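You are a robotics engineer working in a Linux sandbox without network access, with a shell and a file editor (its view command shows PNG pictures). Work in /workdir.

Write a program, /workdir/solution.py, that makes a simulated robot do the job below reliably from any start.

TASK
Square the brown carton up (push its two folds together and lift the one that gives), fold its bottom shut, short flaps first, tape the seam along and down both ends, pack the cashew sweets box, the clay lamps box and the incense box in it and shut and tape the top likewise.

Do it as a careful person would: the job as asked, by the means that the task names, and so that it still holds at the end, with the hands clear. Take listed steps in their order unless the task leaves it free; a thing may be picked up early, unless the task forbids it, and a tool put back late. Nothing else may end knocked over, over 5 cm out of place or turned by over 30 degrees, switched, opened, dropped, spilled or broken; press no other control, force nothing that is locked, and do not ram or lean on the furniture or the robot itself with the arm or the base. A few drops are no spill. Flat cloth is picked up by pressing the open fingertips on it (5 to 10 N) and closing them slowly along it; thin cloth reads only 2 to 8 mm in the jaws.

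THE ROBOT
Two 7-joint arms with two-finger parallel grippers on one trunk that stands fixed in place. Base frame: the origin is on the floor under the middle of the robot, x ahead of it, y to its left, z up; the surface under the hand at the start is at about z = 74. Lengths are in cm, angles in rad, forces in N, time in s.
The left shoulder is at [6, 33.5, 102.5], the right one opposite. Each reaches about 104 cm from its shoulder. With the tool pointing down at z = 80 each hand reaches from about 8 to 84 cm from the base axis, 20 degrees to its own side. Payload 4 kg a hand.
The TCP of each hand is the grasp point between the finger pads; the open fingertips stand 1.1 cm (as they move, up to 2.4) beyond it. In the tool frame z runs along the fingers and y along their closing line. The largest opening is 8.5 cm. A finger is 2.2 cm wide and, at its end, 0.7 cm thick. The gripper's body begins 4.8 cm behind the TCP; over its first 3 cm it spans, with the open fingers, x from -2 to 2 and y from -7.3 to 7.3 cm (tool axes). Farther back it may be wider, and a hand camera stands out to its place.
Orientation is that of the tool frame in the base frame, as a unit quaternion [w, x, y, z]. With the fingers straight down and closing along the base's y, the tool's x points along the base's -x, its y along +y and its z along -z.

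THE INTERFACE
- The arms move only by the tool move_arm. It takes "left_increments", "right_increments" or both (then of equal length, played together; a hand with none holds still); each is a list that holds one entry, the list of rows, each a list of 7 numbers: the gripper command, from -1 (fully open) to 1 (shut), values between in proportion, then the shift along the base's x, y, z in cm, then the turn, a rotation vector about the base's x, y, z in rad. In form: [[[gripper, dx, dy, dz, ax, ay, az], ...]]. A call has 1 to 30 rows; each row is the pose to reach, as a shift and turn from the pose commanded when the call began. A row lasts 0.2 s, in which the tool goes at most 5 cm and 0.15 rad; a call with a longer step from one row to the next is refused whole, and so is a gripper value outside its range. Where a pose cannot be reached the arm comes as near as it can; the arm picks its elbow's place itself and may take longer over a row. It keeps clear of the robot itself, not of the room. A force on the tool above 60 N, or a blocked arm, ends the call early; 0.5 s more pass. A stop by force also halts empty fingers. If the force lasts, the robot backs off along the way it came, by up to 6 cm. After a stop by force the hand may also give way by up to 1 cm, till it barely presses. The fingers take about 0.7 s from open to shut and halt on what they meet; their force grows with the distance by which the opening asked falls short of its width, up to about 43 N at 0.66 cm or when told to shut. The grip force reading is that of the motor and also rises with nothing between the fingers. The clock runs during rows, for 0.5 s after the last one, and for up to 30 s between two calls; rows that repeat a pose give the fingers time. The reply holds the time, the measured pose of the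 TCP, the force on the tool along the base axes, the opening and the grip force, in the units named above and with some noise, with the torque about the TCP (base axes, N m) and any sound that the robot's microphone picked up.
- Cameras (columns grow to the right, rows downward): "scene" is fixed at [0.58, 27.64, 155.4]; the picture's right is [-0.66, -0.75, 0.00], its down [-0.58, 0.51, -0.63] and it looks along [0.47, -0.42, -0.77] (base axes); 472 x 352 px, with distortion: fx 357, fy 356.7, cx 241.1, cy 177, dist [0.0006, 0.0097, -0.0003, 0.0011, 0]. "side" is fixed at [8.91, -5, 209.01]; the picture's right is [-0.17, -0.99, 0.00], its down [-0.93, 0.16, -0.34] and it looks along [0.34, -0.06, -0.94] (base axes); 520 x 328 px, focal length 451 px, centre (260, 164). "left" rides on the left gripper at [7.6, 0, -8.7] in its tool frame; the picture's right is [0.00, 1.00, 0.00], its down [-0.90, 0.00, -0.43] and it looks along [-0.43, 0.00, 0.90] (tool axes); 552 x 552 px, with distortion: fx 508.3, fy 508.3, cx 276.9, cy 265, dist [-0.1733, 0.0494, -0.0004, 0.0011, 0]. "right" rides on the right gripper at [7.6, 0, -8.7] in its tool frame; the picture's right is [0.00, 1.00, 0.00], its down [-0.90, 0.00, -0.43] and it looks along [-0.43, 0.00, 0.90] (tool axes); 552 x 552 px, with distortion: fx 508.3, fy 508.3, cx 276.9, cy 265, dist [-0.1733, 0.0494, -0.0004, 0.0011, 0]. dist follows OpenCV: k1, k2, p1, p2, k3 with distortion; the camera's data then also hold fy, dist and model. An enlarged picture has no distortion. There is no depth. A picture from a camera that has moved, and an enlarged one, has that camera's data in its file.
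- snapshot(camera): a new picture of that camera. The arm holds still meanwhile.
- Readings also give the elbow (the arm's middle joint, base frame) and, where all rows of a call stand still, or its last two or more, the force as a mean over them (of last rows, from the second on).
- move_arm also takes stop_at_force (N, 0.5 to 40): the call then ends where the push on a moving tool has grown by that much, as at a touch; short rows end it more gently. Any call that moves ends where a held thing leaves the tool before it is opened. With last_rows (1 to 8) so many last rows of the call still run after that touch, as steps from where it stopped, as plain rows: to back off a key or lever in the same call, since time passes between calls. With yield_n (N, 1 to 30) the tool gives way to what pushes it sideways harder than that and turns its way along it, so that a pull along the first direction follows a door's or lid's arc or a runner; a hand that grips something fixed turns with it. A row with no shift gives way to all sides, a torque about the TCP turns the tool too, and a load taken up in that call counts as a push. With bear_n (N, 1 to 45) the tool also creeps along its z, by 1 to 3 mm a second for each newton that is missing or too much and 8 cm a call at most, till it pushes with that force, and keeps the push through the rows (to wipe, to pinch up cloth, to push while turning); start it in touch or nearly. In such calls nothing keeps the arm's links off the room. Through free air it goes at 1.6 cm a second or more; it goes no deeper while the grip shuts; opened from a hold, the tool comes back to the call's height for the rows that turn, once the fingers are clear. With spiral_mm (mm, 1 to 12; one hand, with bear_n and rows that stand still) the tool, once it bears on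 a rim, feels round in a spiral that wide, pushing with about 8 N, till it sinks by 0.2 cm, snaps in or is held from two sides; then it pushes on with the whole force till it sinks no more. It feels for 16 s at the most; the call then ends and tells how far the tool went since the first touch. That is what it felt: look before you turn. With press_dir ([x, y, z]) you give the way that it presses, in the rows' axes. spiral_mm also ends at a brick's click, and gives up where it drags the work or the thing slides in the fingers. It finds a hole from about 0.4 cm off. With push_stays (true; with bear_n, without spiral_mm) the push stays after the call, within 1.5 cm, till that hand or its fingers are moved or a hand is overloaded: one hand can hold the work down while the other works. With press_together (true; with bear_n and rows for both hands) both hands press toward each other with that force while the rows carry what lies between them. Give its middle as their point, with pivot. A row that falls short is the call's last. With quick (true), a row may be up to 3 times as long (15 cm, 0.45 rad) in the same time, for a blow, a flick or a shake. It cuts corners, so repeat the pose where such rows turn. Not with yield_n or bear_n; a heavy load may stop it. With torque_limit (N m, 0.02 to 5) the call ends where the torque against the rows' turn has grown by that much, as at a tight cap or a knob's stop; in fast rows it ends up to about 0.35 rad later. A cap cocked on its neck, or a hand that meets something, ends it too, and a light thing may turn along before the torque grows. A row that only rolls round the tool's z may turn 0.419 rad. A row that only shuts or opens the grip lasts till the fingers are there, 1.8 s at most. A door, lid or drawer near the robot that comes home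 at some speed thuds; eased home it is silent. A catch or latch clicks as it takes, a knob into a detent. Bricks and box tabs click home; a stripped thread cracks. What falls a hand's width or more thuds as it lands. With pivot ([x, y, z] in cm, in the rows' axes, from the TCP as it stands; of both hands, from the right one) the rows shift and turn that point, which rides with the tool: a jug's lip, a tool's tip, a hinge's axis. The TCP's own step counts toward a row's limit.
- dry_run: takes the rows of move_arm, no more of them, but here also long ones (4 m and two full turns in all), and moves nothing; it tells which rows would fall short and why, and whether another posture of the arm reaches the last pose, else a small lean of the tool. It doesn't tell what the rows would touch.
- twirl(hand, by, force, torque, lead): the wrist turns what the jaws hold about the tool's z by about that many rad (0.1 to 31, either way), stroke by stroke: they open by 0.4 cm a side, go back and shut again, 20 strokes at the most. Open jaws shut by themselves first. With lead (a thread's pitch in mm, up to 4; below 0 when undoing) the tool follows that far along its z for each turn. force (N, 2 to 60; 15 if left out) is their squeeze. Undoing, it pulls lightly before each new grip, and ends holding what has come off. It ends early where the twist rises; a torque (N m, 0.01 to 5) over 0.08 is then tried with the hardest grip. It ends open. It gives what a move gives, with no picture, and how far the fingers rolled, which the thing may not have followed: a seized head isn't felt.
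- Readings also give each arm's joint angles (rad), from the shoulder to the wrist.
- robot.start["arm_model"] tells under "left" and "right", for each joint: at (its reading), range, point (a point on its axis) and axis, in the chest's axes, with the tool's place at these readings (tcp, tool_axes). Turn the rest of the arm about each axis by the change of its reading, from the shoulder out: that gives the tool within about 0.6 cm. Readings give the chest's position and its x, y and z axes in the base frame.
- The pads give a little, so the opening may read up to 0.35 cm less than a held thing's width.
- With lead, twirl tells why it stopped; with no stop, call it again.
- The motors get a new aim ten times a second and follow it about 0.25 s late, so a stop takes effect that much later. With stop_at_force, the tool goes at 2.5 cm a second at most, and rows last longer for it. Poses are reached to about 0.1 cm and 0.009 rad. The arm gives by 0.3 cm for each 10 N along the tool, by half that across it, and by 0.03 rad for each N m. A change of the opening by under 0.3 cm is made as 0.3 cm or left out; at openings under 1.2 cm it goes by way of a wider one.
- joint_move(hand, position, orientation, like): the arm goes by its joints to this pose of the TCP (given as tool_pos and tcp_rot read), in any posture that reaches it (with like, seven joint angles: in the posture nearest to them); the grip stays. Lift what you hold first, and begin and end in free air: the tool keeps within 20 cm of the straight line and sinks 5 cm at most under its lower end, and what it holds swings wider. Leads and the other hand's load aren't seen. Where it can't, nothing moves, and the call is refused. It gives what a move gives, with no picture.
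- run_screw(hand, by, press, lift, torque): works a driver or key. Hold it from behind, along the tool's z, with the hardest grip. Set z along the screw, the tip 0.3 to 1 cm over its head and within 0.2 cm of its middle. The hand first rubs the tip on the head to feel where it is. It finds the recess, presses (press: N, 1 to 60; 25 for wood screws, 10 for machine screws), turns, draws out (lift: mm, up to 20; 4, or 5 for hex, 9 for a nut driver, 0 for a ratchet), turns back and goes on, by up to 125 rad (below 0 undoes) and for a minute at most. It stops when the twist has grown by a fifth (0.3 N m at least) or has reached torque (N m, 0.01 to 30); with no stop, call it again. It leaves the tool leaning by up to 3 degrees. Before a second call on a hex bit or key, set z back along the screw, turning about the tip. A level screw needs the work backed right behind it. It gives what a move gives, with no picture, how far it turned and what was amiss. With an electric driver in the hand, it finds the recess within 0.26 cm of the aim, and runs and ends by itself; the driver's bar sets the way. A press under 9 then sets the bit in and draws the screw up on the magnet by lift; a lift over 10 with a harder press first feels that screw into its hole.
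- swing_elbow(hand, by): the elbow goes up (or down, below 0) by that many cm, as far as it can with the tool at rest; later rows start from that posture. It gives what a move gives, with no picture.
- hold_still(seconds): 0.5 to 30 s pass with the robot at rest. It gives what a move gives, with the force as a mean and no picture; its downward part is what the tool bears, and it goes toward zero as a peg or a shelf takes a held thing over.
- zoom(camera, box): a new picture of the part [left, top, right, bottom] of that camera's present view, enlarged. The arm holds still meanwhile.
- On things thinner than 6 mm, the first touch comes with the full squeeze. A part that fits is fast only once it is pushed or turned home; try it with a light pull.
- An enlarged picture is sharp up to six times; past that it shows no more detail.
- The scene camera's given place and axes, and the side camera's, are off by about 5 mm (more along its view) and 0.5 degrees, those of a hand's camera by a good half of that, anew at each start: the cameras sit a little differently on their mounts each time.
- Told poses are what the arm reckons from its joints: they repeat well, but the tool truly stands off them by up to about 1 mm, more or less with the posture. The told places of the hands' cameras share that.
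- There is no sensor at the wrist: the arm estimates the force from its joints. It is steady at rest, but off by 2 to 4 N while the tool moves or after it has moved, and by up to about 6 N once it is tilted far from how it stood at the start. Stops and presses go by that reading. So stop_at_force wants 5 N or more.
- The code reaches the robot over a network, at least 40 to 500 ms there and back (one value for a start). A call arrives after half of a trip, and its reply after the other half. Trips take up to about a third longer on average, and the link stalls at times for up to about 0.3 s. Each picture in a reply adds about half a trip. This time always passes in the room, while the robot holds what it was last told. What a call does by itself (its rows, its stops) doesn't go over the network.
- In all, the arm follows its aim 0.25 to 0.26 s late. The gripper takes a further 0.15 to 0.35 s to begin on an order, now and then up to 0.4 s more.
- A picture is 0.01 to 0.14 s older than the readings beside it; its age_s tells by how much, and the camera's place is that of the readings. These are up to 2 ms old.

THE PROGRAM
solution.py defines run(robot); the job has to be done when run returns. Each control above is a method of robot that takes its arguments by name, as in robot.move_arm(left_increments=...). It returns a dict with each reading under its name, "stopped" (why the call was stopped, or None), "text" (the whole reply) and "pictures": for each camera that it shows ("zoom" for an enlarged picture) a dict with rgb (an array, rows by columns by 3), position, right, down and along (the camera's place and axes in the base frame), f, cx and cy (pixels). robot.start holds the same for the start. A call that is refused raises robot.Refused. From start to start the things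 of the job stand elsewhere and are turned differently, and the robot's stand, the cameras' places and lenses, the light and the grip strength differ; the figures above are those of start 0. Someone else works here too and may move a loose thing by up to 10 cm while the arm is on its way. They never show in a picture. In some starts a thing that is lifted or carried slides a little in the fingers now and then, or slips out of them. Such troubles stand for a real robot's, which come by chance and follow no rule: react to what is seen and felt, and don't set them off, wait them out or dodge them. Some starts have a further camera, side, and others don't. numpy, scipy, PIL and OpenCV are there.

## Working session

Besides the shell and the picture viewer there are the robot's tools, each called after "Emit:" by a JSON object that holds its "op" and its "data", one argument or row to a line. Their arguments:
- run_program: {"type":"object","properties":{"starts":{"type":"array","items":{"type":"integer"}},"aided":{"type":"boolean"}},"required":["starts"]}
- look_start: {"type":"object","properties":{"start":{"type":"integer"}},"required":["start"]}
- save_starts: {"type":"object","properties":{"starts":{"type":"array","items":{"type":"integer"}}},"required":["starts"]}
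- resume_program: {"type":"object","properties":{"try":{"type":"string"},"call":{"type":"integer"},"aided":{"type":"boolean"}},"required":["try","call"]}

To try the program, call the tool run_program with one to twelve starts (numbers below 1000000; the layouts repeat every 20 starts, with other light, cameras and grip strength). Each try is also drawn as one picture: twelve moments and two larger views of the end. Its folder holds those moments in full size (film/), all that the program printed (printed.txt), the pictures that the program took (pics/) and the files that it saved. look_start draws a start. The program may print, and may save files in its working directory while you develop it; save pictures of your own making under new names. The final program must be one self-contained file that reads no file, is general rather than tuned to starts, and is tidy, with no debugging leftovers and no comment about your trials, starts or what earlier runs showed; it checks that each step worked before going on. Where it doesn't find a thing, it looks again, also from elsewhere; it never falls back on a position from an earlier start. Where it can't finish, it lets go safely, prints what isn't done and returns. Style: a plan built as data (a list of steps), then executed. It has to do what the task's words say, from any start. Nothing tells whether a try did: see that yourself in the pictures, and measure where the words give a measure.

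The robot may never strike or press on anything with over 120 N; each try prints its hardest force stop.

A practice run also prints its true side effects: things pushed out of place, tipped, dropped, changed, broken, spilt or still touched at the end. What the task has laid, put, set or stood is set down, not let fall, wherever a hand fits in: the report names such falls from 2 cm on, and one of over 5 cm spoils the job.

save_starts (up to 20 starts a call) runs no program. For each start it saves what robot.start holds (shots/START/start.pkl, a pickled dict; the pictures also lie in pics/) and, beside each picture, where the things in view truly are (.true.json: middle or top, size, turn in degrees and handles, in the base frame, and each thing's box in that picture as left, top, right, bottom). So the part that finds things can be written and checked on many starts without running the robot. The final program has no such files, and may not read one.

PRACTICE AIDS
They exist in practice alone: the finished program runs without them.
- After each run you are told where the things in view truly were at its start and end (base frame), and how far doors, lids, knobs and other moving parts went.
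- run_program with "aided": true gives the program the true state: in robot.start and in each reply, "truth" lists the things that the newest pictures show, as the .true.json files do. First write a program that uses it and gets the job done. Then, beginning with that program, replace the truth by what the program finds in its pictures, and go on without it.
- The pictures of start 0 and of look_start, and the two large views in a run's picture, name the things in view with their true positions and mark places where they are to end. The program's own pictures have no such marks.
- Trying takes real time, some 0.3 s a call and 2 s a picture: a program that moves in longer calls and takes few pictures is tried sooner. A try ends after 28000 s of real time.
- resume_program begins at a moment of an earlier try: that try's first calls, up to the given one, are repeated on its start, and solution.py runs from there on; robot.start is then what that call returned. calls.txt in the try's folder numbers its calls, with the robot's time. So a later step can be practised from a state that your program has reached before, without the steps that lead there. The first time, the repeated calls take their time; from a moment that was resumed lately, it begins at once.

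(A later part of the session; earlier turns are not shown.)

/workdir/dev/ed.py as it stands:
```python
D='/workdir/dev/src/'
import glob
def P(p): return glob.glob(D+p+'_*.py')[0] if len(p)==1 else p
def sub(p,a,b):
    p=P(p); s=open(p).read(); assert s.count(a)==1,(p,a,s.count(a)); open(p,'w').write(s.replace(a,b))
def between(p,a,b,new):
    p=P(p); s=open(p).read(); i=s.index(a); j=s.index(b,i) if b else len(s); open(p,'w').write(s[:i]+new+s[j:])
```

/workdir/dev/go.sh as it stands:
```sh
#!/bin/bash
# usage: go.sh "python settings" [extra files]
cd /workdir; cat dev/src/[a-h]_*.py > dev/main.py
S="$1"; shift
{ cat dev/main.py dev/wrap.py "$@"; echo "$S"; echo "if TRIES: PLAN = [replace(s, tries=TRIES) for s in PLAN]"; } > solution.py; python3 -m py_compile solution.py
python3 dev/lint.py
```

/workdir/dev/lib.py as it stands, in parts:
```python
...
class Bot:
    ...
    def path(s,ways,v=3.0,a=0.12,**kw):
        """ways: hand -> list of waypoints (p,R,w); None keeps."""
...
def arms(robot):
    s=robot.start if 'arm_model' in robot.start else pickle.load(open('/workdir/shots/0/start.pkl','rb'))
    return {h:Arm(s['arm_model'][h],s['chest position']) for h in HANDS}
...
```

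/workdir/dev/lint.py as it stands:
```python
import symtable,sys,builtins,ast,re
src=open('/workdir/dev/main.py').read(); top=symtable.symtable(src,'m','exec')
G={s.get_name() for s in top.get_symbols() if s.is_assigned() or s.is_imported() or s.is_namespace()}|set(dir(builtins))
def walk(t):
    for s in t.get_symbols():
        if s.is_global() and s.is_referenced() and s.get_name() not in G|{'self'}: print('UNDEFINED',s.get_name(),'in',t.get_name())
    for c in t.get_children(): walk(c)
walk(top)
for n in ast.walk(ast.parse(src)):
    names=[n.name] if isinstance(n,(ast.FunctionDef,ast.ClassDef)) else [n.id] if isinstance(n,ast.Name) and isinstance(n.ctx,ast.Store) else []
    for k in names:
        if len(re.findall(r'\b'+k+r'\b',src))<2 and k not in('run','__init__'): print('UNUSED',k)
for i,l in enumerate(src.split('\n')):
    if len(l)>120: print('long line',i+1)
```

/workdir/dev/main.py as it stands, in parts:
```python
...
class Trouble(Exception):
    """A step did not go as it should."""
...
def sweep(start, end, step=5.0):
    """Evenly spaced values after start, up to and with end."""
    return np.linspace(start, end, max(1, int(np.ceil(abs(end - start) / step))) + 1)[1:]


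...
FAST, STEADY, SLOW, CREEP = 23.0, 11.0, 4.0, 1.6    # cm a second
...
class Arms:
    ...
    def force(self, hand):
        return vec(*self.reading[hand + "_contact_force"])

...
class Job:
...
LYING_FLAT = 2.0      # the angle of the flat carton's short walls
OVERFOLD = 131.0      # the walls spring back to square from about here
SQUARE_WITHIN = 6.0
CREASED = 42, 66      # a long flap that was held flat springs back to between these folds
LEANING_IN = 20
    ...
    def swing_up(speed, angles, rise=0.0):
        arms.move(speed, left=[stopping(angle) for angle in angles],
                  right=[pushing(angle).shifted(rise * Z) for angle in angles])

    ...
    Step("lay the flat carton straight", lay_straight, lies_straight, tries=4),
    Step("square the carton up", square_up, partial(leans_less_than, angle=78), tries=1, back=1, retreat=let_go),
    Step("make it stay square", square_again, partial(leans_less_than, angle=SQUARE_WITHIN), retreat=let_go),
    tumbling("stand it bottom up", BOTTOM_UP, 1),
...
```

```bash
cd /workdir; grep -n "MOVED\|fit incense" runs/089_start3/log.txt | head -12; echo; echo "find_carton true/false:" $(cat runs/0[5-8]*/log.txt | grep -c "seen find_carton True") $(cat runs/0[5-8]*/log.txt | grep -c "seen find_carton False"); grep -c "seen find_carton False" runs/0[5-8]*/log.txt | grep -v ":0"; python3 - <<'EOF'
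import glob,re,collections
import numpy as np
D=collections.defaultdict(list)
for f in sorted(glob.glob('runs/0[5-8]*/log.txt')):
    best=0; step=''
    for l in open(f):
        if l.startswith('== '): step=' '.join(l.split()[2:5])
        m=re.match(r'\s+fit carton .* ([\d.]+)$',l)
        if m: best=max(best,float(m[1]))
        if 'seen find_carton True' in l or 'seen see_flat_carton' in l:
            D[step].append((best,f[5:-8])); best=0
        elif 'seen find_carton False' in l: best=0
for k,v in D.items(): print(k, len(v), np.percentile([a for a,_ in v],[0,5,50]).round(2), sorted(v)[:2])
EOF
sed -n '/^def rising_wall/,/^def clamp/p' dev/src/f_carton.py
```

```text
8:      fit incense box (60.8,6.9,-153.5) 1.00
9:      fit incense box (60.9,6.4,-153.7) 0.58
59:      fit incense box (60.7,7.0,26.3) 0.77
60:      fit incense box (61.0,6.3,26.3) 0.39
62:   MOVED ib (60.7,7.0,75.2) (63.7,12.0,75.2) -154.0 0
64:   MOVED ib (63.7,12.0,75.2) (65.8,15.4,75.2) -153.0 0
73:      fit incense box (66.0,15.4,-153.3) 1.00
74:      fit incense box (65.7,15.4,-145.1) 0.43
81:      fit incense box (65.9,15.5,-153.2) 0.73
82:      fit incense box (66.1,14.7,26.8) 0.41
98:      fit incense box (65.7,19.1,90.3) 1.00
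99:      fit incense box (66.1,19.0,90.1) 0.60

find_carton true/false: 809 6
runs/051_start32/log.txt:6
find the things 61 [0.72 0.78 0.85] [(0.72, '079_start124'), (0.75, '058_start57')]
lay the flat 138 [0.68 0.74 0.82] [(0.68, '060_start51'), (0.68, '060_start51')]
square the carton 60 [0.72 0.73 0.83] [(0.72, '052_start20'), (0.72, '086_start0')]
stand it bottom 49 [0.68 0.83 0.91] [(0.68, '079_start124'), (0.78, '063_start63')]
fold the bottom 45 [0.75 0.88 0.95] [(0.75, '080_start124'), (0.78, '063_start63')]
turn the bottom 48 [0.73 0.8  0.94] [(0.73, '080_start124'), (0.77, '080_start124')]
tape the bottom 102 [0.93 0.96 0.98] [(0.93, '060_start36'), (0.94, '060_start36')]
turn the taped 71 [0.76 0.84 0.91] [(0.76, '060_start36'), (0.81, '052_start22')]
lay it on 36 [0.84 0.85 0.93] [(0.84, '051_start37'), (0.84, '058_start57')]
stand it upright 36 [0.82 0.85 0.92] [(0.82, '063_start45'), (0.84, '063_start63')]
pack the cashew 48 [0.64 0.69 0.98] [(0.64, '051_start32'), (0.65, '051_start32')]
slide it aside 40 [0.91 0.93 0.98] [(0.91, '056_start25'), (0.93, '056_start25')]
pack the clay 42 [0.94 0.96 0.98] [(0.94, '063_start64'), (0.95, '059_start25')]
pack the incense 57 [0.96 0.96 0.98] [(0.96, '051_start23'), (0.96, '058_start38')]
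fold the top 31 [0.83 0.86 0.95] [(0.83, '060_start36'), (0.85, '063_start45')]
turn the top 31 [0.88 0.92 0.97] [(0.88, '052_start22'), (0.92, '060_start51')]
tape the top 64 [0.94 0.95 0.97] [(0.94, '060_start51'), (0.94, '063_start45')]
cycle 0 3 [0.92 0.92 0.93] [(0.92, '055_start27'), (0.93, '053_start27')]
cycle 1 4 [0.9  0.9  0.95] [(0.9, '053_start27'), (0.92, '055_start27')]
cycle 3 6 [0.9  0.9  0.92] [(0.9, '053_start27'), (0.91, '053_start27')]
cycle 4 3 [0.9  0.9  0.94] [(0.9, '055_start27'), (0.94, '055_start27')]
cycle 6 1 [0.93 0.93 0.93] [(0.93, '055_start27')]
cycle 7 2 [0.88 0.88 0.93] [(0.88, '055_start27'), (0.98, '055_start27')]
cycle 9 1 [0.95 0.95 0.95] [(0.95, '055_start27')]
cycle 10 2 [0.93 0.93 0.96] [(0.93, '055_start27'), (0.98, '055_start27')]
take the tape 4 [0.94 0.94 0.96] [(0.94, '058_start57'), (0.94, '060_start72')]
set its walls 3 [0.76 0.76 0.76] [(0.76, '086_start0'), (0.76, '086_start9')]
make it stay 20 [0.76 0.77 0.86] [(0.76, '087_start0'), (0.77, '089_start9')]
def rising_wall(angle):
    """From the lower to the upper edge of a short wall that has swung up so far, in the carton's frame."""
    return END_WALL * rot(X, -angle) @ -Y


def square_up(job):
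    """Push the two folds together, lift the right one and swing it over past square."""
    arms, flat = job.arms, job.carton
    leftward = flat.axes[:, 1]
    arms.move_both(FAST, lambda side: [flat.aim(vec(0, side * (FOLD + 1.7), height), DOWN) for height in (12, 1.8)])
    for hand in SIDES:
        if not arms.touch(**{hand: -2.6 * Z}) or arms.pose(hand).tip[2] > TABLE + 0.3:
            raise Trouble("the fingertips do not reach the table beside the folds")
    arms.shift(SLOW, left=-0.2 * Z, right=0.3 * Z + leftward)
    for _ in range(6):
        missing = SQUEEZE + arms.force("right") @ leftward
        if missing < 3:
            break
        arms.shift(CREEP, right=missing / SIDE_STIFFNESS * leftward)
    else:
        raise Trouble("the folds are not between the hands")
    holds = {hand: (flat.local(arms.pose(hand).tip), flat.local(arms.aims[hand].tip)) for hand in SIDES}
    swing_walls(job, flat, holds, LYING_FLAT)


def square_again(job):
    """Swing walls that have sprung back too far over once more."""
    if abs(job.skew) >= SQUARE_WITHIN:
        tube, angle = job.carton, 90 + job.skew
        flat = Place(*tube.world((END - FOLD) * Y - rising_wall(angle) / 2)[:2], tube.turn)
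        left, right = vec(0, FOLD + 0.8, 0), vec(0, -FOLD - 1.3, 0.3)
        holds = {"left": (left, left - 0.5 * Y), "right": (right, right + 0.7 * Y)}
        swing_walls(job, flat, holds, 0.8 * angle)


def swing_walls(job, flat, holds, start):
    """Stop the left fold and swing the right one over; holds has each fingertip's place and aim on the flat carton."""
    arms, leftward, lifted = job.arms, flat.axes[:, 1], max(start, 40)

    def eased(hand, angle, preload):
        measured, aimed = holds[hand]
        return aimed + np.interp(angle, [24, 40], [0, 1]) * (measured + preload - aimed)

    def pushing(angle):
        """The right fingers lean out at first, since the fold gives to a push on its lower edge."""
        preload = vec(0, np.interp(angle, [90, 115], [0.45, 0.15]), np.interp(angle, [50, 100], [-0.1, -0.45]))
        swing = rising_wall(angle) - rising_wall(LYING_FLAT)
        lean, contact = rot(X, np.interp(angle, [5, 16, 24, 50], [0, 30, 30, 0])), vec(0, 0.7, 0.4)
        return flat.aim(eased("right", angle, preload) + swing + contact - lean @ contact, lean @ DOWN)

    def stopping(angle, away=np.zeros(3)):
        share = np.interp(angle, [32, 76], [0, 1])
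        lean = rot(Z, -share * np.interp(flat.x, [38, 48], [25, 0])) @ rot(X, -50 * share)
        return flat.aim(eased("left", angle, -0.35 * Y) + 0.6 * share * Z + away, lean @ DOWN)

    def swing_up(speed, angles, rise=0.0):
        arms.move(speed, left=[stopping(angle) for angle in angles],
                  right=[pushing(angle).shifted(rise * Z) for angle in angles])

    if start > LYING_FLAT:
        arms.move(left=[stopping(35, 14 * Y + 22 * Z), stopping(start, 2 * Y + 0.3 * Z)],
                  right=[pushing(start).shifted(height * Z - 2 * leftward) for height in (12, 0)])
    swing_up(SLOW, sweep(start, lifted, 1.5))
    if -arms.force("right") @ leftward > SQUEEZE + 3:
        raise Trouble("the right fold does not give")
    swing_up(STEADY, sweep(lifted, 100, 4))
    rises = [0.7, 0.9, 1.1]
    while arms.force("right")[2] < 3.5:    # unless the step behind the fingertips bears on it, the carton slides away
        if not rises:
            raise Trouble("the right fingers do not bear on the carton's edge")
        swing_up(STEADY, [*sweep(100, 56, 3), *sweep(56, 96, 3)], rises.pop(0))
        swing_up(SLOW, [100])
    arms.move(left=[stopping(70, 3 * Y + Z), stopping(50, 9 * Y + 10 * Z), stopping(35, 14 * Y + 22 * Z)])
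    arms.move(STEADY, right=[pushing(angle) for angle in sweep(100, OVERFOLD, 3)])
    arms.wait(8)
    arms.move(STEADY, right=[pushing(angle).shifted(np.interp(angle, [110, OVERFOLD], [0.8, 0]) * Z)
                             for angle in sweep(OVERFOLD, 88, 4)])
    arms.shift(STEADY, right=6 * Z)
    job.carton = Place(*flat.world((FOLD - END) * Y)[:2], flat.turn)


def leans_less_than(job, angle):
    job.see_carton((TUBE, UNFOLDED))
    return abs(job.skew) < angle


def clamp(job, hold, leftward):
```

```bash
cd /workdir; cat > /tmp/e.py <<'EOF'
import sys; sys.path.insert(0,'/workdir/dev')
from ed import *
sub('f', '''SQUARE_WITHIN = 6.0
''', '''SQUARE_LEAN, FLAT_LEAN = 6, 78    # walls count as square below the one and as lying flat above the other
''')
sub('f', 'abs(job.skew) >= SQUARE_WITHIN', 'abs(job.skew) >= SQUARE_LEAN')
sub('h', '''partial(leans_less_than, angle=78), tries=1, back=1, retreat=let_go),''', '''partial(leans_less_than, angle=FLAT_LEAN), tries=1, back=1, retreat=let_go),''')
sub('h', 'angle=SQUARE_WITHIN', 'angle=SQUARE_LEAN')
sub('f', '''    rises = [0.7, 0.9, 1.1]
    while arms.force("right")[2] < 3.5:    # unless the step behind the fingertips bears on it, the carton slides away
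        if not rises:
            raise Trouble("the right fingers do not bear on the carton's edge")
        swing_up(STEADY, [*sweep(100, 56, 3), *sweep(56, 96, 3)], rises.pop(0))
        swing_up(SLOW, [100])
''', '''    bear_on_edge()
''')
sub('f', '''    if start > LYING_FLAT:
''', '''    def bear_on_edge():
        """The step behind the right fingertips has to hold the carton down once the left hand leaves."""
        rises = [0.7, 0.9, 1.1]
        while arms.force("right")[2] < 3.5:
            if not rises:
                raise Trouble("the right fingers do not bear on the carton's edge")
            swing_up(STEADY, [*sweep(100, 56, 3), *sweep(56, 96, 3)], rises.pop(0))
            swing_up(SLOW, [100])

    if start > LYING_FLAT:
''')
EOF
python3 /tmp/e.py; dev/go.sh ""; cp dev/main.py solution.py; cp solution.py dev/final_v4.py; awk 'length>120' solution.py; wc -l solution.py; python3 -m pyflakes solution.py 2>&1 | head
```

```text
1855 solution.py
python3.13: No module named pyflakes
```

Emit:
{"op": "run_program", "data": {
  "starts": [152,153,154,155,156,157,158,159,160,161,162,163]
}}

```text
start 152: the program ran to its end; ended at 701 s after 341 calls; force stops 0; side effects: none; picture: runs/090_start152/film.png
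truly, at the start (base frame, cm): brown carton middle [44.8, -1.4, 74.2], turned -71.0 degrees; cashew sweets box middle [50.5, 36.5, 75.7], turned 152.0 degrees; brown carton inside top [40.6, -2.8, 82.8], turned -71.0 degrees; clay lamps box middle [44.7, 22.1, 75.9], turned 115.0 degrees; incense box middle [64.7, 21.0, 75.2], turned -79.0 degrees; brown carton back wall middle [50.4, -17.5, 75.2], turned to 178.0 degrees (shut 90.0, open 0.0); brown carton left wall middle [43.7, 1.9, 74.9], turned to 2.0 degrees (shut 90.0, open 0.0); brown carton front bottom flap middle [36.0, -4.4, 74.2], turned to 0.0 degrees (shut 90.0, open 0.0); brown carton back bottom flap middle [41.5, -20.5, 75.2], turned to 0.0 degrees (shut 90.0, open 0.0); brown carton left bottom flap middle [35.2, -1.0, 74.9], turned to 0.0 degrees (shut 90.0, open 0.0); brown carton front top flap middle [53.7, 1.7, 74.2], turned to 0.0 degrees (shut 90.0, open 0.0); brown carton left top flap middle [52.2, 4.9, 74.9], turned to 0.0 degrees (shut 90.0, open 0.0); brown carton back top flap middle [59.2, -14.4, 75.2], turned to 0.0 degrees (shut 90.0, open 0.0); brown carton right wall middle [51.5, -20.8, 74.5], turned to 2.0 degrees (shut 90.0, open 0.0); brown carton right bottom flap middle [43.0, -23.7, 74.5], turned to -0.0 degrees (shut 90.0, open 0.0); brown carton right top flap middle [60.0, -17.9, 74.5], turned to -0.0 degrees (shut 90.0, open 0.0)
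truly, at the end (base frame, cm): brown carton middle [53.7, -2.7, 79.2], turned -92.0 degrees; cashew sweets box middle [44.6, -11.3, 76.4], turned 178.0 degrees; brown carton inside top [45.0, -2.4, 74.8], turned -92.0 degrees; clay lamps box middle [45.0, 2.1, 76.6], turned 178.0 degrees; incense box middle [44.8, -4.4, 75.7], turned -1.0 degrees; brown carton right top flap middle [44.7, -10.4, 83.9], turned to 90.0 degrees (shut 90.0, open 0.0); brown carton left top flap middle [45.2, 5.4, 83.9], turned to 89.9 degrees (shut 90.0, open 0.0); brown carton right wall middle [44.6, -14.7, 79.2], turned to 89.6 degrees (shut 90.0, open 0.0); brown carton left wall middle [45.3, 9.7, 79.2], turned to 89.6 degrees (shut 90.0, open 0.0); red tape gun middle [49.1, -45.5, 76.9], turned 11.0 degrees; brown carton back top flap middle [40.6, -2.4, 84.3], turned to 90.2 degrees (shut 90.0, open 0.0); brown carton front top flap middle [49.4, -2.6, 84.3], turned to 90.2 degrees (shut 90.0, open 0.0); brown carton left bottom flap middle [45.2, 5.4, 74.5], turned to 89.7 degrees (shut 90.0, open 0.0); brown carton back wall middle [36.3, -2.3, 79.2], turned to 90.4 degrees (shut 90.0, open 0.0); brown carton back bottom flap middle [40.6, -2.4, 74.2], turned to 90.0 degrees (shut 90.0, open 0.0); brown carton front bottom flap middle [49.4, -2.6, 74.2], turned to 90.0 degrees (shut 90.0, open 0.0)
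truly, parts that move: brown carton back wall turns from 90 (shut) to 0 (open) degrees: 178 at the start, 45.5 to 178 on the way, 90.4 at the end; brown carton left wall turns from 90 (shut) to 0 (open) degrees: 2 at the start, 2 to 134.5 on the way, 89.6 at the end; brown carton front bottom flap turns from 90 (shut) to 0 (open) degrees: 0 at the start, -3.9 to 90.3 on the way, 90 at the end; brown carton back bottom flap turns from 90 (shut) to 0 (open) degrees: 0 at the start, -1.5 to 90.3 on the way, 90 at the end; brown carton left bottom flap turns from 90 (shut) to 0 (open) degrees: 0 at the start, 0 to 94.7 on the way, 89.7 at the end; brown carton front top flap turns from 90 (shut) to 0 (open) degrees: 0 at the start, -0.9 to 90.3 on the way, 90.2 at the end; brown carton left top flap turns from 90 (shut) to 0 (open) degrees: 0 at the start, 0 to 90 on the way, 89.9 at the end; brown carton back top flap turns from 90 (shut) to 0 (open) degrees: 0 at the start, -0.1 to 90.3 on the way, 90.2 at the end
The carton is packed and taped.

start 153: the program ran to its end; ended at 848 s after 351 calls; force stops 0; side effects: none; picture: runs/090_start153/film.png
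truly, at the start (base frame, cm): brown carton middle [46.5, -6.5, 74.2], turned -90.0 degrees; cashew sweets box middle [35.6, 21.0, 75.7], turned 167.0 degrees; brown carton inside top [42.0, -6.5, 82.8], turned -90.0 degrees; clay lamps box middle [47.0, 25.9, 75.9], turned 86.0 degrees; incense box middle [65.8, 23.6, 75.2], turned -157.0 degrees; brown carton back wall middle [46.5, -23.5, 75.2], turned to 178.0 degrees (shut 90.0, open 0.0); brown carton back bottom flap middle [37.1, -23.5, 75.2], turned to 0.0 degrees (shut 90.0, open 0.0); brown carton right wall middle [46.5, -27.0, 74.5], turned to 2.0 degrees (shut 90.0, open 0.0); brown carton right bottom flap middle [37.5, -27.0, 74.5], turned to -0.0 degrees (shut 90.0, open 0.0); brown carton front bottom flap middle [37.1, -6.5, 74.2], turned to 0.0 degrees (shut 90.0, open 0.0); brown carton back top flap middle [55.9, -23.5, 75.2], turned to 0.0 degrees (shut 90.0, open 0.0); brown carton left wall middle [46.5, -3.0, 74.9], turned to 2.0 degrees (shut 90.0, open 0.0); brown carton left bottom flap middle [37.5, -3.0, 74.9], turned to 0.0 degrees (shut 90.0, open 0.0); brown carton right top flap middle [55.5, -27.0, 74.5], turned to -0.0 degrees (shut 90.0, open 0.0); brown carton front top flap middle [55.9, -6.5, 74.2], turned to 0.0 degrees (shut 90.0, open 0.0); brown carton left top flap middle [55.5, -3.0, 74.9], turned to 0.0 degrees (shut 90.0, open 0.0)
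truly, at the end (base frame, cm): brown carton middle [53.7, -8.2, 79.2], turned -92.0 degrees; cashew sweets box middle [44.6, -16.4, 76.4], turned 178.0 degrees; brown carton inside top [45.0, -7.9, 74.8], turned -92.0 degrees; clay lamps box middle [45.1, -3.1, 76.6], turned 177.0 degrees; incense box middle [44.7, -9.6, 75.7], turned 178.0 degrees; brown carton right top flap middle [44.7, -15.8, 83.9], turned to 89.9 degrees (shut 90.0, open 0.0); brown carton left top flap middle [45.3, -0.1, 83.9], turned to 89.9 degrees (shut 90.0, open 0.0); brown carton right wall middle [44.6, -20.1, 79.2], turned to 89.8 degrees (shut 90.0, open 0.0); brown carton left wall middle [45.4, 4.3, 79.2], turned to 89.8 degrees (shut 90.0, open 0.0); red tape gun middle [49.5, -50.7, 76.9], turned 10.0 degrees; brown carton back top flap middle [40.6, -7.8, 84.3], turned to 90.2 degrees (shut 90.0, open 0.0); brown carton front top flap middle [49.4, -8.0, 84.3], turned to 90.2 degrees (shut 90.0, open 0.0); brown carton left bottom flap middle [45.3, -0.1, 74.5], turned to 89.7 degrees (shut 90.0, open 0.0); brown carton back wall middle [36.3, -7.7, 79.2], turned to 90.2 degrees (shut 90.0, open 0.0); brown carton back bottom flap middle [40.6, -7.8, 74.2], turned to 90.0 degrees (shut 90.0, open 0.0); brown carton front bottom flap middle [49.4, -8.0, 74.2], turned to 90.0 degrees (shut 90.0, open 0.0)
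truly, parts that move: brown carton back wall turns from 90 (shut) to 0 (open) degrees: 178 at the start, 45.3 to 178 on the way, 90.2 at the end; brown carton back bottom flap turns from 90 (shut) to 0 (open) degrees: 0 at the start, -1.5 to 90.3 on the way, 90 at the end; brown carton right wall turns from 90 (shut) to 0 (open) degrees: 2 at the start, 2 to 134.7 on the way, 89.8 at the end; brown carton right bottom flap turns from 90 (shut) to 0 (open) degrees: -0 at the start, -0 to 97.7 on the way, 89.7 at the end; brown carton front bottom flap turns from 90 (shut) to 0 (open) degrees: 0 at the start, -3.9 to 90.3 on the way, 90 at the end; brown carton back top flap turns from 90 (shut) to 0 (open) degrees: 0 at the start, 0 to 90.3 on the way, 90.2 at the end; brown carton left wall turns from 90 (shut) to 0 (open) degrees: 2 at the start, 2 to 134.7 on the way, 89.8 at the end; brown carton left bottom flap turns from 90 (shut) to 0 (open) degrees: 0 at the start, 0 to 93.6 on the way, 89.7 at the end
The carton is packed and taped.

start 154: the program ran to its end; ended at 859 s after 389 calls; force stops 0; side effects: none; picture: runs/090_start154/film.png
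truly, at the start (base frame, cm): brown carton middle [42.3, -10.6, 74.2], turned -80.0 degrees; cashew sweets box middle [26.0, 20.6, 75.7], turned 85.0 degrees; brown carton inside top [37.9, -11.3, 82.8], turned -80.0 degrees; clay lamps box middle [36.0, 16.1, 75.9], turned -106.0 degrees; incense box middle [59.4, 17.4, 75.2], turned 3.0 degrees; brown carton back top flap middle [54.4, -25.7, 75.2], turned to 0.0 degrees (shut 90.0, open 0.0); brown carton back wall middle [45.2, -27.3, 75.2], turned to 178.0 degrees (shut 90.0, open 0.0); brown carton front top flap middle [51.6, -9.0, 74.2], turned to 0.0 degrees (shut 90.0, open 0.0); brown carton left top flap middle [50.6, -5.6, 74.9], turned to 0.0 degrees (shut 90.0, open 0.0); brown carton left wall middle [41.7, -7.1, 74.9], turned to 2.0 degrees (shut 90.0, open 0.0); brown carton back bottom flap middle [36.0, -28.9, 75.2], turned to 0.0 degrees (shut 90.0, open 0.0); brown carton front bottom flap middle [33.1, -12.2, 74.2], turned to 0.0 degrees (shut 90.0, open 0.0); brown carton left bottom flap middle [32.9, -8.6, 74.9], turned to 0.0 degrees (shut 90.0, open 0.0); carton leaflet middle [78.9, -14.0, 87.3], turned -83.0 degrees; red tape gun middle [38.9, -55.6, 76.9], turned 10.0 degrees
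truly, at the end (base frame, cm): brown carton middle [47.0, -10.5, 79.2], turned -93.0 degrees; cashew sweets box middle [37.8, -18.9, 76.4], turned 177.0 degrees; brown carton inside top [38.3, -10.1, 74.8], turned -93.0 degrees; clay lamps box middle [38.5, -5.3, 76.6], turned -4.0 degrees; incense box middle [38.3, -11.8, 75.7], turned -2.0 degrees; brown carton right top flap middle [37.9, -18.1, 83.9], turned to 89.9 degrees (shut 90.0, open 0.0); brown carton left top flap middle [38.7, -2.3, 83.9], turned to 89.9 degrees (shut 90.0, open 0.0); brown carton right wall middle [37.7, -22.4, 79.2], turned to 89.3 degrees (shut 90.0, open 0.0); brown carton left wall middle [38.9, 2.0, 79.2], turned to 89.3 degrees (shut 90.0, open 0.0); red tape gun middle [39.3, -55.5, 76.9], turned 10.0 degrees; brown carton back top flap middle [33.9, -10.1, 84.3], turned to 90.2 degrees (shut 90.0, open 0.0); brown carton front top flap middle [42.7, -10.3, 84.3], turned to 90.2 degrees (shut 90.0, open 0.0); brown carton left bottom flap middle [38.7, -2.3, 74.5], turned to 89.7 degrees (shut 90.0, open 0.0); brown carton back wall middle [29.6, -9.9, 79.2], turned to 90.7 degrees (shut 90.0, open 0.0); brown carton back bottom flap middle [33.9, -10.1, 74.2], turned to 90.0 degrees (shut 90.0, open 0.0); brown carton front bottom flap middle [42.7, -10.3, 74.2], turned to 90.0 degrees (shut 90.0, open 0.0)
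truly, parts that move: brown carton back top flap turns from 90 (shut) to 0 (open) degrees: 0 at the start, -0.4 to 90.3 on the way, 90.2 at the end; brown carton back wall turns from 90 (shut) to 0 (open) degrees: 178 at the start, 45.9 to 178 on the way, 90.7 at the end; brown carton front top flap turns from 90 (shut) to 0 (open) degrees: 0 at the start, -0.9 to 90.3 on the way, 90.2 at the end; brown carton left top flap turns from 90 (shut) to 0 (open) degrees: 0 at the start, 0 to 90 on the way, 89.9 at the end; brown carton left wall turns from 90 (shut) to 0 (open) degrees: 2 at the start, 2 to 134.1 on the way, 89.3 at the end; brown carton back bottom flap turns from 90 (shut) to 0 (open) degrees: 0 at the start, -1.5 to 90.3 on the way, 90 at the end; brown carton front bottom flap turns from 90 (shut) to 0 (open) degrees: 0 at the start, -3.6 to 90.3 on the way, 90 at the end; brown carton left bottom flap turns from 90 (shut) to 0 (open) degrees: 0 at the start, 0 to 94.6 on the way, 89.7 at the end
clear the work site: the clay lamps box is not between the fingers
tape the bottom seam: the tape gun has turned in the fingers
tape the bottom seam: it has not worked, so it is done again
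The carton is packed and taped.

start 155: the program ran to its end; ended at 758 s after 365 calls; force stops 0; side effects: none; picture: runs/090_start155/film.png
truly, at the start (base frame, cm): brown carton middle [52.5, -7.5, 74.2], turned -84.0 degrees; cashew sweets box middle [39.1, 22.1, 75.7], turned 168.0 degrees; brown carton inside top [48.0, -8.0, 82.8], turned -84.0 degrees; clay lamps box middle [53.1, 11.0, 75.9], turned -10.0 degrees; incense box middle [57.8, 28.4, 75.2], turned 148.0 degrees; brown carton front bottom flap middle [43.1, -8.5, 74.2], turned to 0.0 degrees (shut 90.0, open 0.0); brown carton left bottom flap middle [43.1, -5.0, 74.9], turned to 0.0 degrees (shut 90.0, open 0.0); brown carton back bottom flap middle [45.0, -25.4, 75.2], turned to 0.0 degrees (shut 90.0, open 0.0); brown carton left wall middle [52.1, -4.0, 74.9], turned to 2.0 degrees (shut 90.0, open 0.0); brown carton back wall middle [54.3, -24.4, 75.2], turned to 178.0 degrees (shut 90.0, open 0.0); brown carton left top flap middle [61.0, -3.0, 74.9], turned to 0.0 degrees (shut 90.0, open 0.0); brown carton front top flap middle [61.8, -6.5, 74.2], turned to 0.0 degrees (shut 90.0, open 0.0); brown carton back top flap middle [63.6, -23.4, 75.2], turned to 0.0 degrees (shut 90.0, open 0.0)
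truly, at the end (base frame, cm): brown carton middle [53.7, -8.1, 79.2], turned -92.0 degrees; cashew sweets box middle [44.6, -16.6, 76.4], turned 178.0 degrees; brown carton inside top [45.0, -7.8, 74.8], turned -92.0 degrees; clay lamps box middle [45.0, -3.0, 76.6], turned -2.0 degrees; incense box middle [44.9, -9.6, 75.7], turned 178.0 degrees; brown carton right top flap middle [44.7, -15.7, 83.9], turned to 89.9 degrees (shut 90.0, open 0.0); brown carton left top flap middle [45.3, 0.0, 83.9], turned to 89.9 degrees (shut 90.0, open 0.0); brown carton right wall middle [44.6, -20.1, 79.2], turned to 89.5 degrees (shut 90.0, open 0.0); brown carton left wall middle [45.4, 4.3, 79.2], turned to 89.5 degrees (shut 90.0, open 0.0); red tape gun middle [49.4, -50.4, 76.9], turned 11.0 degrees; brown carton back top flap middle [40.6, -7.8, 84.3], turned to 90.2 degrees (shut 90.0, open 0.0); brown carton front top flap middle [49.4, -7.9, 84.3], turned to 90.2 degrees (shut 90.0, open 0.0); brown carton left bottom flap middle [45.3, 0.0, 74.5], turned to 89.7 degrees (shut 90.0, open 0.0); brown carton back wall middle [36.3, -7.7, 79.2], turned to 90.5 degrees (shut 90.0, open 0.0); brown carton back bottom flap middle [40.6, -7.8, 74.2], turned to 90.0 degrees (shut 90.0, open 0.0); brown carton front bottom flap middle [49.4, -7.9, 74.2], turned to 90.0 degrees (shut 90.0, open 0.0)
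truly, parts that move: brown carton front bottom flap turns from 90 (shut) to 0 (open) degrees: 0 at the start, -3.2 to 90.3 on the way, 90 at the end; brown carton left bottom flap turns from 90 (shut) to 0 (open) degrees: 0 at the start, 0 to 94.4 on the way, 89.7 at the end; brown carton back bottom flap turns from 90 (shut) to 0 (open) degrees: 0 at the start, -1.4 to 90.3 on the way, 90 at the end; brown carton left wall turns from 90 (shut) to 0 (open) degrees: 2 at the start, 2 to 133.8 on the way, 89.5 at the end; brown carton back wall turns from 90 (shut) to 0 (open) degrees: 178 at the start, 46.2 to 178 on the way, 90.5 at the end; brown carton left top flap turns from 90 (shut) to 0 (open) degrees: 0 at the start, 0 to 90 on the way, 89.9 at the end; brown carton front top flap turns from 90 (shut) to 0 (open) degrees: 0 at the start, -0.6 to 90.3 on the way, 90.2 at the end; brown carton back top flap turns from 90 (shut) to 0 (open) degrees: 0 at the start, -0.1 to 90.3 on the way, 90.2 at the end
clear the work site: the fingers missed the cashew sweets box
pack the incense box: the incense box slipped out of the fingers
The carton is packed and taped.

start 156: the program ran to its end; ended at 708 s after 344 calls; force stops 0; side effects: none; picture: runs/090_start156/film.png
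truly, at the start (base frame, cm): brown carton middle [36.1, -20.0, 74.2], turned -94.0 degrees; cashew sweets box middle [33.7, 8.7, 75.7], turned 91.0 degrees; brown carton inside top [31.6, -19.7, 82.8], turned -94.0 degrees; clay lamps box middle [48.5, 6.2, 75.9], turned -120.0 degrees; incense box middle [63.1, 13.5, 75.2], turned 100.0 degrees; brown carton back top flap middle [44.2, -37.6, 75.2], turned to 0.0 degrees (shut 90.0, open 0.0); brown carton right top flap middle [43.6, -41.1, 74.5], turned to -0.0 degrees (shut 90.0, open 0.0); red tape gun middle [43.9, -60.6, 76.9], turned 10.0 degrees; brown carton back wall middle [34.9, -37.0, 75.2], turned to 178.0 degrees (shut 90.0, open 0.0); brown carton right wall middle [34.6, -40.5, 74.5], turned to 2.0 degrees (shut 90.0, open 0.0); brown carton front top flap middle [45.4, -20.7, 74.2], turned to 0.0 degrees (shut 90.0, open 0.0); brown carton left top flap middle [45.3, -17.2, 74.9], turned to 0.0 degrees (shut 90.0, open 0.0); brown carton right bottom flap middle [25.7, -39.8, 74.5], turned to -0.0 degrees (shut 90.0, open 0.0); brown carton back bottom flap middle [25.5, -36.3, 75.2], turned to 0.0 degrees (shut 90.0, open 0.0); brown carton left wall middle [36.3, -16.5, 74.9], turned to 2.0 degrees (shut 90.0, open 0.0); carton leaflet middle [80.8, -14.2, 87.3], turned -91.0 degrees
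truly, at the end (base frame, cm): brown carton middle [52.1, -10.5, 79.2], turned -92.0 degrees; cashew sweets box middle [43.2, -19.0, 76.4], turned 178.0 degrees; brown carton inside top [43.4, -10.2, 74.8], turned -92.0 degrees; clay lamps box middle [43.8, -5.5, 76.6], turned 177.0 degrees; incense box middle [43.5, -12.0, 75.7], turned 178.0 degrees; brown carton right top flap middle [43.1, -18.0, 83.9], turned to 89.9 degrees (shut 90.0, open 0.0); brown carton left top flap middle [43.7, -2.3, 83.9], turned to 89.9 degrees (shut 90.0, open 0.0); brown carton right wall middle [43.0, -22.4, 79.2], turned to 89.8 degrees (shut 90.0, open 0.0); brown carton left wall middle [43.9, 2.0, 79.2], turned to 89.8 degrees (shut 90.0, open 0.0); brown carton back top flap middle [39.1, -10.0, 84.3], turned to 90.2 degrees (shut 90.0, open 0.0); brown carton front top flap middle [47.8, -10.3, 84.3], turned to 90.2 degrees (shut 90.0, open 0.0); brown carton left bottom flap middle [43.7, -2.3, 74.5], turned to 89.7 degrees (shut 90.0, open 0.0); red tape gun middle [44.7, -60.4, 76.9], turned 10.0 degrees; brown carton back wall middle [34.7, -9.9, 79.2], turned to 90.2 degrees (shut 90.0, open 0.0); brown carton back bottom flap middle [39.1, -10.0, 74.2], turned to 90.0 degrees (shut 90.0, open 0.0); brown carton front bottom flap middle [47.8, -10.3, 74.2], turned to 90.0 degrees (shut 90.0, open 0.0)
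truly, parts that move: brown carton back top flap turns from 90 (shut) to 0 (open) degrees: 0 at the start, -0.1 to 90.3 on the way, 90.2 at the end; brown carton right top flap turns from 90 (shut) to 0 (open) degrees: -0 at the start, -0 to 98.3 on the way, 89.9 at the end; brown carton back wall turns from 90 (shut) to 0 (open) degrees: 178 at the start, 46 to 178 on the way, 90.2 at the end; brown carton right wall turns from 90 (shut) to 0 (open) degrees: 2 at the start, 2 to 134 on the way, 89.8 at the end; brown carton front top flap turns from 90 (shut) to 0 (open) degrees: 0 at the start, -0.9 to 90.3 on the way, 90.2 at the end; brown carton left top flap turns from 90 (shut) to 0 (open) degrees: 0 at the start, 0 to 90 on the way, 89.9 at the end; brown carton right bottom flap turns from 90 (shut) to 0 (open) degrees: -0 at the start, -0 to 99.2 on the way, 89.7 at the end; brown carton back bottom flap turns from 90 (shut) to 0 (open) degrees: 0 at the start, -1.5 to 90.3 on the way, 90 at the end
The carton is packed and taped.

start 157: the program ran to its end; ended at 386 s after 215 calls; force stops 0; side effects: none; picture: runs/090_start157/film.png
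truly, at the start (base frame, cm): brown carton middle [49.0, -5.1, 74.2], turned -75.0 degrees; cashew sweets box middle [41.8, 17.9, 75.7], turned 112.0 degrees; brown carton inside top [44.7, -6.3, 82.8], turned -75.0 degrees; clay lamps box middle [54.8, 19.9, 75.9], turned -116.0 degrees; incense box middle [67.8, 20.6, 75.2], turned -56.0 degrees; brown carton back wall middle [53.4, -21.5, 75.2], turned to 178.0 degrees (shut 90.0, open 0.0); brown carton back bottom flap middle [44.4, -23.9, 75.2], turned to 0.0 degrees (shut 90.0, open 0.0); brown carton back top flap middle [62.5, -19.0, 75.2], turned to 0.0 degrees (shut 90.0, open 0.0); brown carton front bottom flap middle [39.9, -7.5, 74.2], turned to 0.0 degrees (shut 90.0, open 0.0); brown carton left wall middle [48.1, -1.7, 74.9], turned to 2.0 degrees (shut 90.0, open 0.0); brown carton left bottom flap middle [39.4, -4.1, 74.9], turned to 0.0 degrees (shut 90.0, open 0.0); brown carton front top flap middle [58.1, -2.6, 74.2], turned to 0.0 degrees (shut 90.0, open 0.0); brown carton left top flap middle [56.8, 0.6, 74.9], turned to 0.0 degrees (shut 90.0, open 0.0); red tape gun middle [53.9, -50.6, 76.9], turned 10.0 degrees; carton leaflet middle [90.0, -24.6, 87.3], turned -95.0 degrees
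truly, at the end (base frame, cm): brown carton middle [43.0, -10.5, 87.6], turned -149.0 degrees; cashew sweets box middle [41.9, 27.3, 75.7], turned 90.0 degrees; brown carton inside top [47.5, -17.9, 92.1], turned -149.0 degrees; clay lamps box middle [53.8, 27.4, 75.9], turned 90.0 degrees; incense box middle [67.4, 21.3, 75.2], turned -90.0 degrees; brown carton front bottom flap middle [44.8, -13.4, 95.4], turned to 51.9 degrees (shut 90.0, open 0.0); brown carton left bottom flap middle [54.2, -13.9, 92.5], turned to 87.6 degrees (shut 90.0, open 0.0); brown carton back bottom flap middle [50.2, -22.5, 95.4], turned to 51.8 degrees (shut 90.0, open 0.0); brown carton left wall middle [57.9, -11.7, 87.6], turned to 89.7 degrees (shut 90.0, open 0.0); brown carton right bottom flap middle [40.7, -22.1, 92.5], turned to 87.6 degrees (shut 90.0, open 0.0); brown carton back wall middle [51.9, -25.4, 87.6], turned to 90.3 degrees (shut 90.0, open 0.0); brown carton right wall middle [37.1, -24.3, 87.6], turned to 89.7 degrees (shut 90.0, open 0.0); brown carton left top flap middle [57.9, -11.7, 78.7], turned to -0.0 degrees (shut 90.0, open 0.0); brown carton front top flap middle [43.0, -10.5, 78.3], turned to -0.2 degrees (shut 90.0, open 0.0); brown carton back top flap middle [51.9, -25.3, 78.3], turned to 1.3 degrees (shut 90.0, open 0.0)
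truly, parts that move: brown carton back wall turns from 90 (shut) to 0 (open) degrees: 178 at the start, 45.7 to 178 on the way, 90.3 at the end; brown carton back bottom flap turns from 90 (shut) to 0 (open) degrees: 0 at the start, -1.4 to 90.3 on the way, 51.8 at the end; brown carton back top flap turns from 90 (shut) to 0 (open) degrees: 0 at the start, 0 to 3.2 on the way, 1.3 at the end; brown carton front bottom flap turns from 90 (shut) to 0 (open) degrees: 0 at the start, 0 to 90.3 on the way, 51.9 at the end; brown carton left wall turns from 90 (shut) to 0 (open) degrees: 2 at the start, 2 to 134.3 on the way, 89.7 at the end; brown carton left bottom flap turns from 90 (shut) to 0 (open) degrees: 0 at the start, 0 to 90 on the way, 87.6 at the end; brown carton front top flap turns from 90 (shut) to 0 (open) degrees: 0 at the start, -0.4 to 4.6 on the way, -0.2 at the end; brown carton left top flap turns from 90 (shut) to 0 (open) degrees: 0 at the start, 0 to 0 on the way, -0 at the end
tape the bottom seam: the tape gun slipped out of the fingers
tape the bottom seam: it has not worked, so it is done again
take the tape gun for the bottom: the tape gun is not to be seen
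take the tape gun for the bottom: the tape gun is not to be seen
take the tape gun for the bottom: the tape gun is not to be seen
take the tape gun for the bottom: the tape gun is not to be seen
take the tape gun for the bottom: the tape gun is not to be seen
Not done: take the tape gun for the bottom; tape the bottom seam; put the tape gun back after the bottom; turn the taped bottom straight; check the ends of the bottom tape; lay it on its side; stand it upright; pack the cashew sweets box; slide it aside; pack the clay lamps box; pack the incense box; fold the top flaps, short ones first; turn the top seam to the tape gun; take the tape gun for the top; tape the top seam; put the tape gun back after the top; turn the taped top straight; check the ends of the top tape

start 158: the program ran to its end; ended at 804 s after 339 calls; force stops 0; side effects: none; picture: runs/090_start158/film.png
truly, at the start (base frame, cm): cashew sweets box middle [45.3, 31.4, 75.7], turned 84.0 degrees; brown carton inside top [49.2, -8.3, 82.8], turned -99.0 degrees; clay lamps box middle [54.6, 16.1, 75.9], turned 56.0 degrees; incense box middle [78.4, 12.8, 75.2], turned -16.0 degrees; brown carton back wall middle [51.0, -25.8, 75.2], turned to 178.0 degrees (shut 90.0, open 0.0); brown carton back bottom flap middle [41.7, -24.4, 75.2], turned to 0.0 degrees (shut 90.0, open 0.0); brown carton back top flap middle [60.3, -27.2, 75.2], turned to 0.0 degrees (shut 90.0, open 0.0); brown carton front bottom flap middle [44.3, -7.6, 74.2], turned to 0.0 degrees (shut 90.0, open 0.0); brown carton left wall middle [54.1, -5.5, 74.9], turned to 2.0 degrees (shut 90.0, open 0.0); brown carton left bottom flap middle [45.2, -4.2, 74.9], turned to 0.0 degrees (shut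 90.0, open 0.0); brown carton front top flap middle [62.9, -10.4, 74.2], turned to 0.0 degrees (shut 90.0, open 0.0); brown carton left top flap middle [63.0, -6.9, 74.9], turned to 0.0 degrees (shut 90.0, open 0.0); red tape gun middle [53.9, -50.6, 76.9], turned 10.0 degrees; carton leaflet middle [87.3, -17.6, 87.3], turned -106.0 degrees
truly, at the end (base frame, cm): brown carton middle [54.3, -8.3, 79.2], turned -92.0 degrees; cashew sweets box middle [45.2, -16.9, 76.4], turned 178.0 degrees; brown carton inside top [45.6, -7.9, 74.8], turned -92.0 degrees; clay lamps box middle [45.7, -3.4, 76.6], turned -3.0 degrees; incense box middle [45.5, -9.9, 75.7], turned -2.0 degrees; brown carton right top flap middle [45.3, -15.8, 83.9], turned to 89.9 degrees (shut 90.0, open 0.0); brown carton left top flap middle [45.9, -0.1, 83.9], turned to 89.9 degrees (shut 90.0, open 0.0); brown carton right wall middle [45.2, -20.2, 79.2], turned to 89.7 degrees (shut 90.0, open 0.0); brown carton left wall middle [46.0, 4.2, 79.2], turned to 89.7 degrees (shut 90.0, open 0.0); brown carton back top flap middle [41.3, -7.9, 84.3], turned to 90.2 degrees (shut 90.0, open 0.0); brown carton front top flap middle [50.0, -8.1, 84.3], turned to 90.2 degrees (shut 90.0, open 0.0); brown carton left bottom flap middle [45.9, -0.1, 74.5], turned to 89.7 degrees (shut 90.0, open 0.0); red tape gun middle [52.3, -52.5, 76.9], turned 5.0 degrees; brown carton back wall middle [36.9, -7.7, 79.2], turned to 90.3 degrees (shut 90.0, open 0.0); brown carton back bottom flap middle [41.3, -7.9, 74.2], turned to 90.0 degrees (shut 90.0, open 0.0); brown carton front bottom flap middle [50.0, -8.1, 74.2], turned to 90.0 degrees (shut 90.0, open 0.0)
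truly, parts that move: brown carton back wall turns from 90 (shut) to 0 (open) degrees: 178 at the start, 45.8 to 178 on the way, 90.3 at the end; brown carton back bottom flap turns from 90 (shut) to 0 (open) degrees: 0 at the start, -1.5 to 90.3 on the way, 90 at the end; brown carton back top flap turns from 90 (shut) to 0 (open) degrees: 0 at the start, 0 to 90.3 on the way, 90.2 at the end; brown carton front bottom flap turns from 90 (shut) to 0 (open) degrees: 0 at the start, -0.3 to 90.3 on the way, 90 at the end; brown carton left wall turns from 90 (shut) to 0 (open) degrees: 2 at the start, 2 to 134.2 on the way, 89.7 at the end; brown carton left bottom flap turns from 90 (shut) to 0 (open) degrees: 0 at the start, 0 to 90 on the way, 89.7 at the end; brown carton front top flap turns from 90 (shut) to 0 (open) degrees: 0 at the start, -0.8 to 90.3 on the way, 90.2 at the end; brown carton left top flap turns from 90 (shut) to 0 (open) degrees: 0 at the start, 0 to 90 on the way, 89.9 at the end
put the tape gun back after the top: the tape gun slipped out of the fingers
The carton is packed and taped.

start 159: the program ran to its end; ended at 858 s after 348 calls; force stops 0; side effects: none; picture: runs/090_start159/film.png
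truly, at the start (base frame, cm): cashew sweets box middle [25.4, 13.4, 75.7], turned -33.0 degrees; brown carton inside top [35.3, -14.2, 82.8], turned -118.0 degrees; clay lamps box middle [37.4, 17.6, 75.9], turned -96.0 degrees; incense box middle [50.4, 8.5, 75.2], turned -42.0 degrees; brown carton back top flap middle [39.4, -35.7, 75.2], turned to 0.0 degrees (shut 90.0, open 0.0); carton leaflet middle [70.9, -24.7, 87.3], turned -95.0 degrees; brown carton front top flap middle [47.5, -20.8, 74.2], turned to 0.0 degrees (shut 90.0, open 0.0); brown carton left top flap middle [48.8, -17.5, 74.9], turned to 0.0 degrees (shut 90.0, open 0.0); brown carton back wall middle [31.1, -31.2, 75.2], turned to 178.0 degrees (shut 90.0, open 0.0); red tape gun middle [38.9, -55.6, 76.9], turned 10.0 degrees; brown carton left wall middle [40.9, -13.2, 74.9], turned to 2.0 degrees (shut 90.0, open 0.0); brown carton back bottom flap middle [22.9, -26.7, 75.2], turned to 0.0 degrees (shut 90.0, open 0.0); brown carton front bottom flap middle [31.0, -11.8, 74.2], turned to 0.0 degrees (shut 90.0, open 0.0); brown carton left bottom flap middle [33.0, -8.9, 74.9], turned to 0.0 degrees (shut 90.0, open 0.0)
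truly, at the end (base frame, cm): brown carton middle [47.0, -10.1, 79.2], turned -91.0 degrees; cashew sweets box middle [38.1, -18.7, 76.4], turned -2.0 degrees; brown carton inside top [38.4, -9.9, 74.8], turned -91.0 degrees; clay lamps box middle [38.4, -5.3, 76.6], turned -2.0 degrees; incense box middle [38.2, -11.8, 75.7], turned -1.0 degrees; brown carton right top flap middle [38.1, -17.9, 83.9], turned to 90.0 degrees (shut 90.0, open 0.0); brown carton left top flap middle [38.6, -2.1, 83.9], turned to 90.0 degrees (shut 90.0, open 0.0); brown carton right wall middle [38.1, -22.2, 79.2], turned to 89.3 degrees (shut 90.0, open 0.0); brown carton left wall middle [38.6, 2.2, 79.2], turned to 89.3 degrees (shut 90.0, open 0.0); brown carton back top flap middle [34.0, -10.0, 84.3], turned to 90.2 degrees (shut 90.0, open 0.0); red tape gun middle [39.4, -55.5, 76.9], turned 9.0 degrees; brown carton front top flap middle [42.7, -10.0, 84.3], turned to 90.2 degrees (shut 90.0, open 0.0); brown carton left bottom flap middle [38.6, -2.1, 74.5], turned to 89.7 degrees (shut 90.0, open 0.0); brown carton back wall middle [29.7, -9.9, 79.2], turned to 90.7 degrees (shut 90.0, open 0.0); brown carton back bottom flap middle [34.0, -10.0, 74.2], turned to 90.0 degrees (shut 90.0, open 0.0); brown carton front bottom flap middle [42.7, -10.0, 74.2], turned to 90.0 degrees (shut 90.0, open 0.0)
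truly, parts that move: brown carton back top flap turns from 90 (shut) to 0 (open) degrees: 0 at the start, 0 to 90.3 on the way, 90.2 at the end; brown carton front top flap turns from 90 (shut) to 0 (open) degrees: 0 at the start, -1.4 to 90.3 on the way, 90.2 at the end; brown carton left top flap turns from 90 (shut) to 0 (open) degrees: 0 at the start, 0 to 90 on the way, 90 at the end; brown carton back wall turns from 90 (shut) to 0 (open) degrees: 178 at the start, 45.4 to 178 on the way, 90.7 at the end; brown carton left wall turns from 90 (shut) to 0 (open) degrees: 2 at the start, 2 to 134.6 on the way, 89.3 at the end; brown carton back bottom flap turns from 90 (shut) to 0 (open) degrees: 0 at the start, -1.4 to 90.3 on the way, 90 at the end; brown carton front bottom flap turns from 90 (shut) to 0 (open) degrees: 0 at the start, -2.8 to 90.3 on the way, 90 at the end; brown carton left bottom flap turns from 90 (shut) to 0 (open) degrees: 0 at the start, 0 to 94.5 on the way, 89.7 at the end
The carton is packed and taped.

start 160: the program ran to its end; ended at 713 s after 347 calls; force stops 0; side effects: none; picture: runs/090_start160/film.png
truly, at the start (base frame, cm): brown carton middle [47.0, -16.0, 74.2], turned -76.0 degrees; cashew sweets box middle [37.5, 16.9, 75.7], turned -133.0 degrees; brown carton inside top [42.7, -17.1, 82.8], turned -76.0 degrees; clay lamps box middle [51.1, 7.3, 75.9], turned 71.0 degrees; incense box middle [65.8, 12.4, 75.2], turned 57.0 degrees; brown carton back wall middle [51.0, -32.5, 75.2], turned to 178.0 degrees (shut 90.0, open 0.0); brown carton left wall middle [46.2, -12.6, 74.9], turned to 2.0 degrees (shut 90.0, open 0.0); brown carton back top flap middle [60.2, -30.3, 75.2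], turned to 0.0 degrees (shut 90.0, open 0.0); brown carton back bottom flap middle [41.9, -34.8, 75.2], turned to 0.0 degrees (shut 90.0, open 0.0); brown carton right wall middle [51.9, -36.0, 74.5], turned to 2.0 degrees (shut 90.0, open 0.0); brown carton front top flap middle [56.1, -13.8, 74.2], turned to 0.0 degrees (shut 90.0, open 0.0); brown carton front bottom flap middle [37.9, -18.3, 74.2], turned to 0.0 degrees (shut 90.0, open 0.0); brown carton left top flap middle [54.9, -10.5, 74.9], turned to 0.0 degrees (shut 90.0, open 0.0); brown carton left bottom flap middle [37.4, -14.7, 74.9], turned to 0.0 degrees (shut 90.0, open 0.0); brown carton right top flap middle [60.6, -33.8, 74.5], turned to -0.0 degrees (shut 90.0, open 0.0); brown carton right bottom flap middle [43.1, -38.1, 74.5], turned to -0.0 degrees (shut 90.0, open 0.0)
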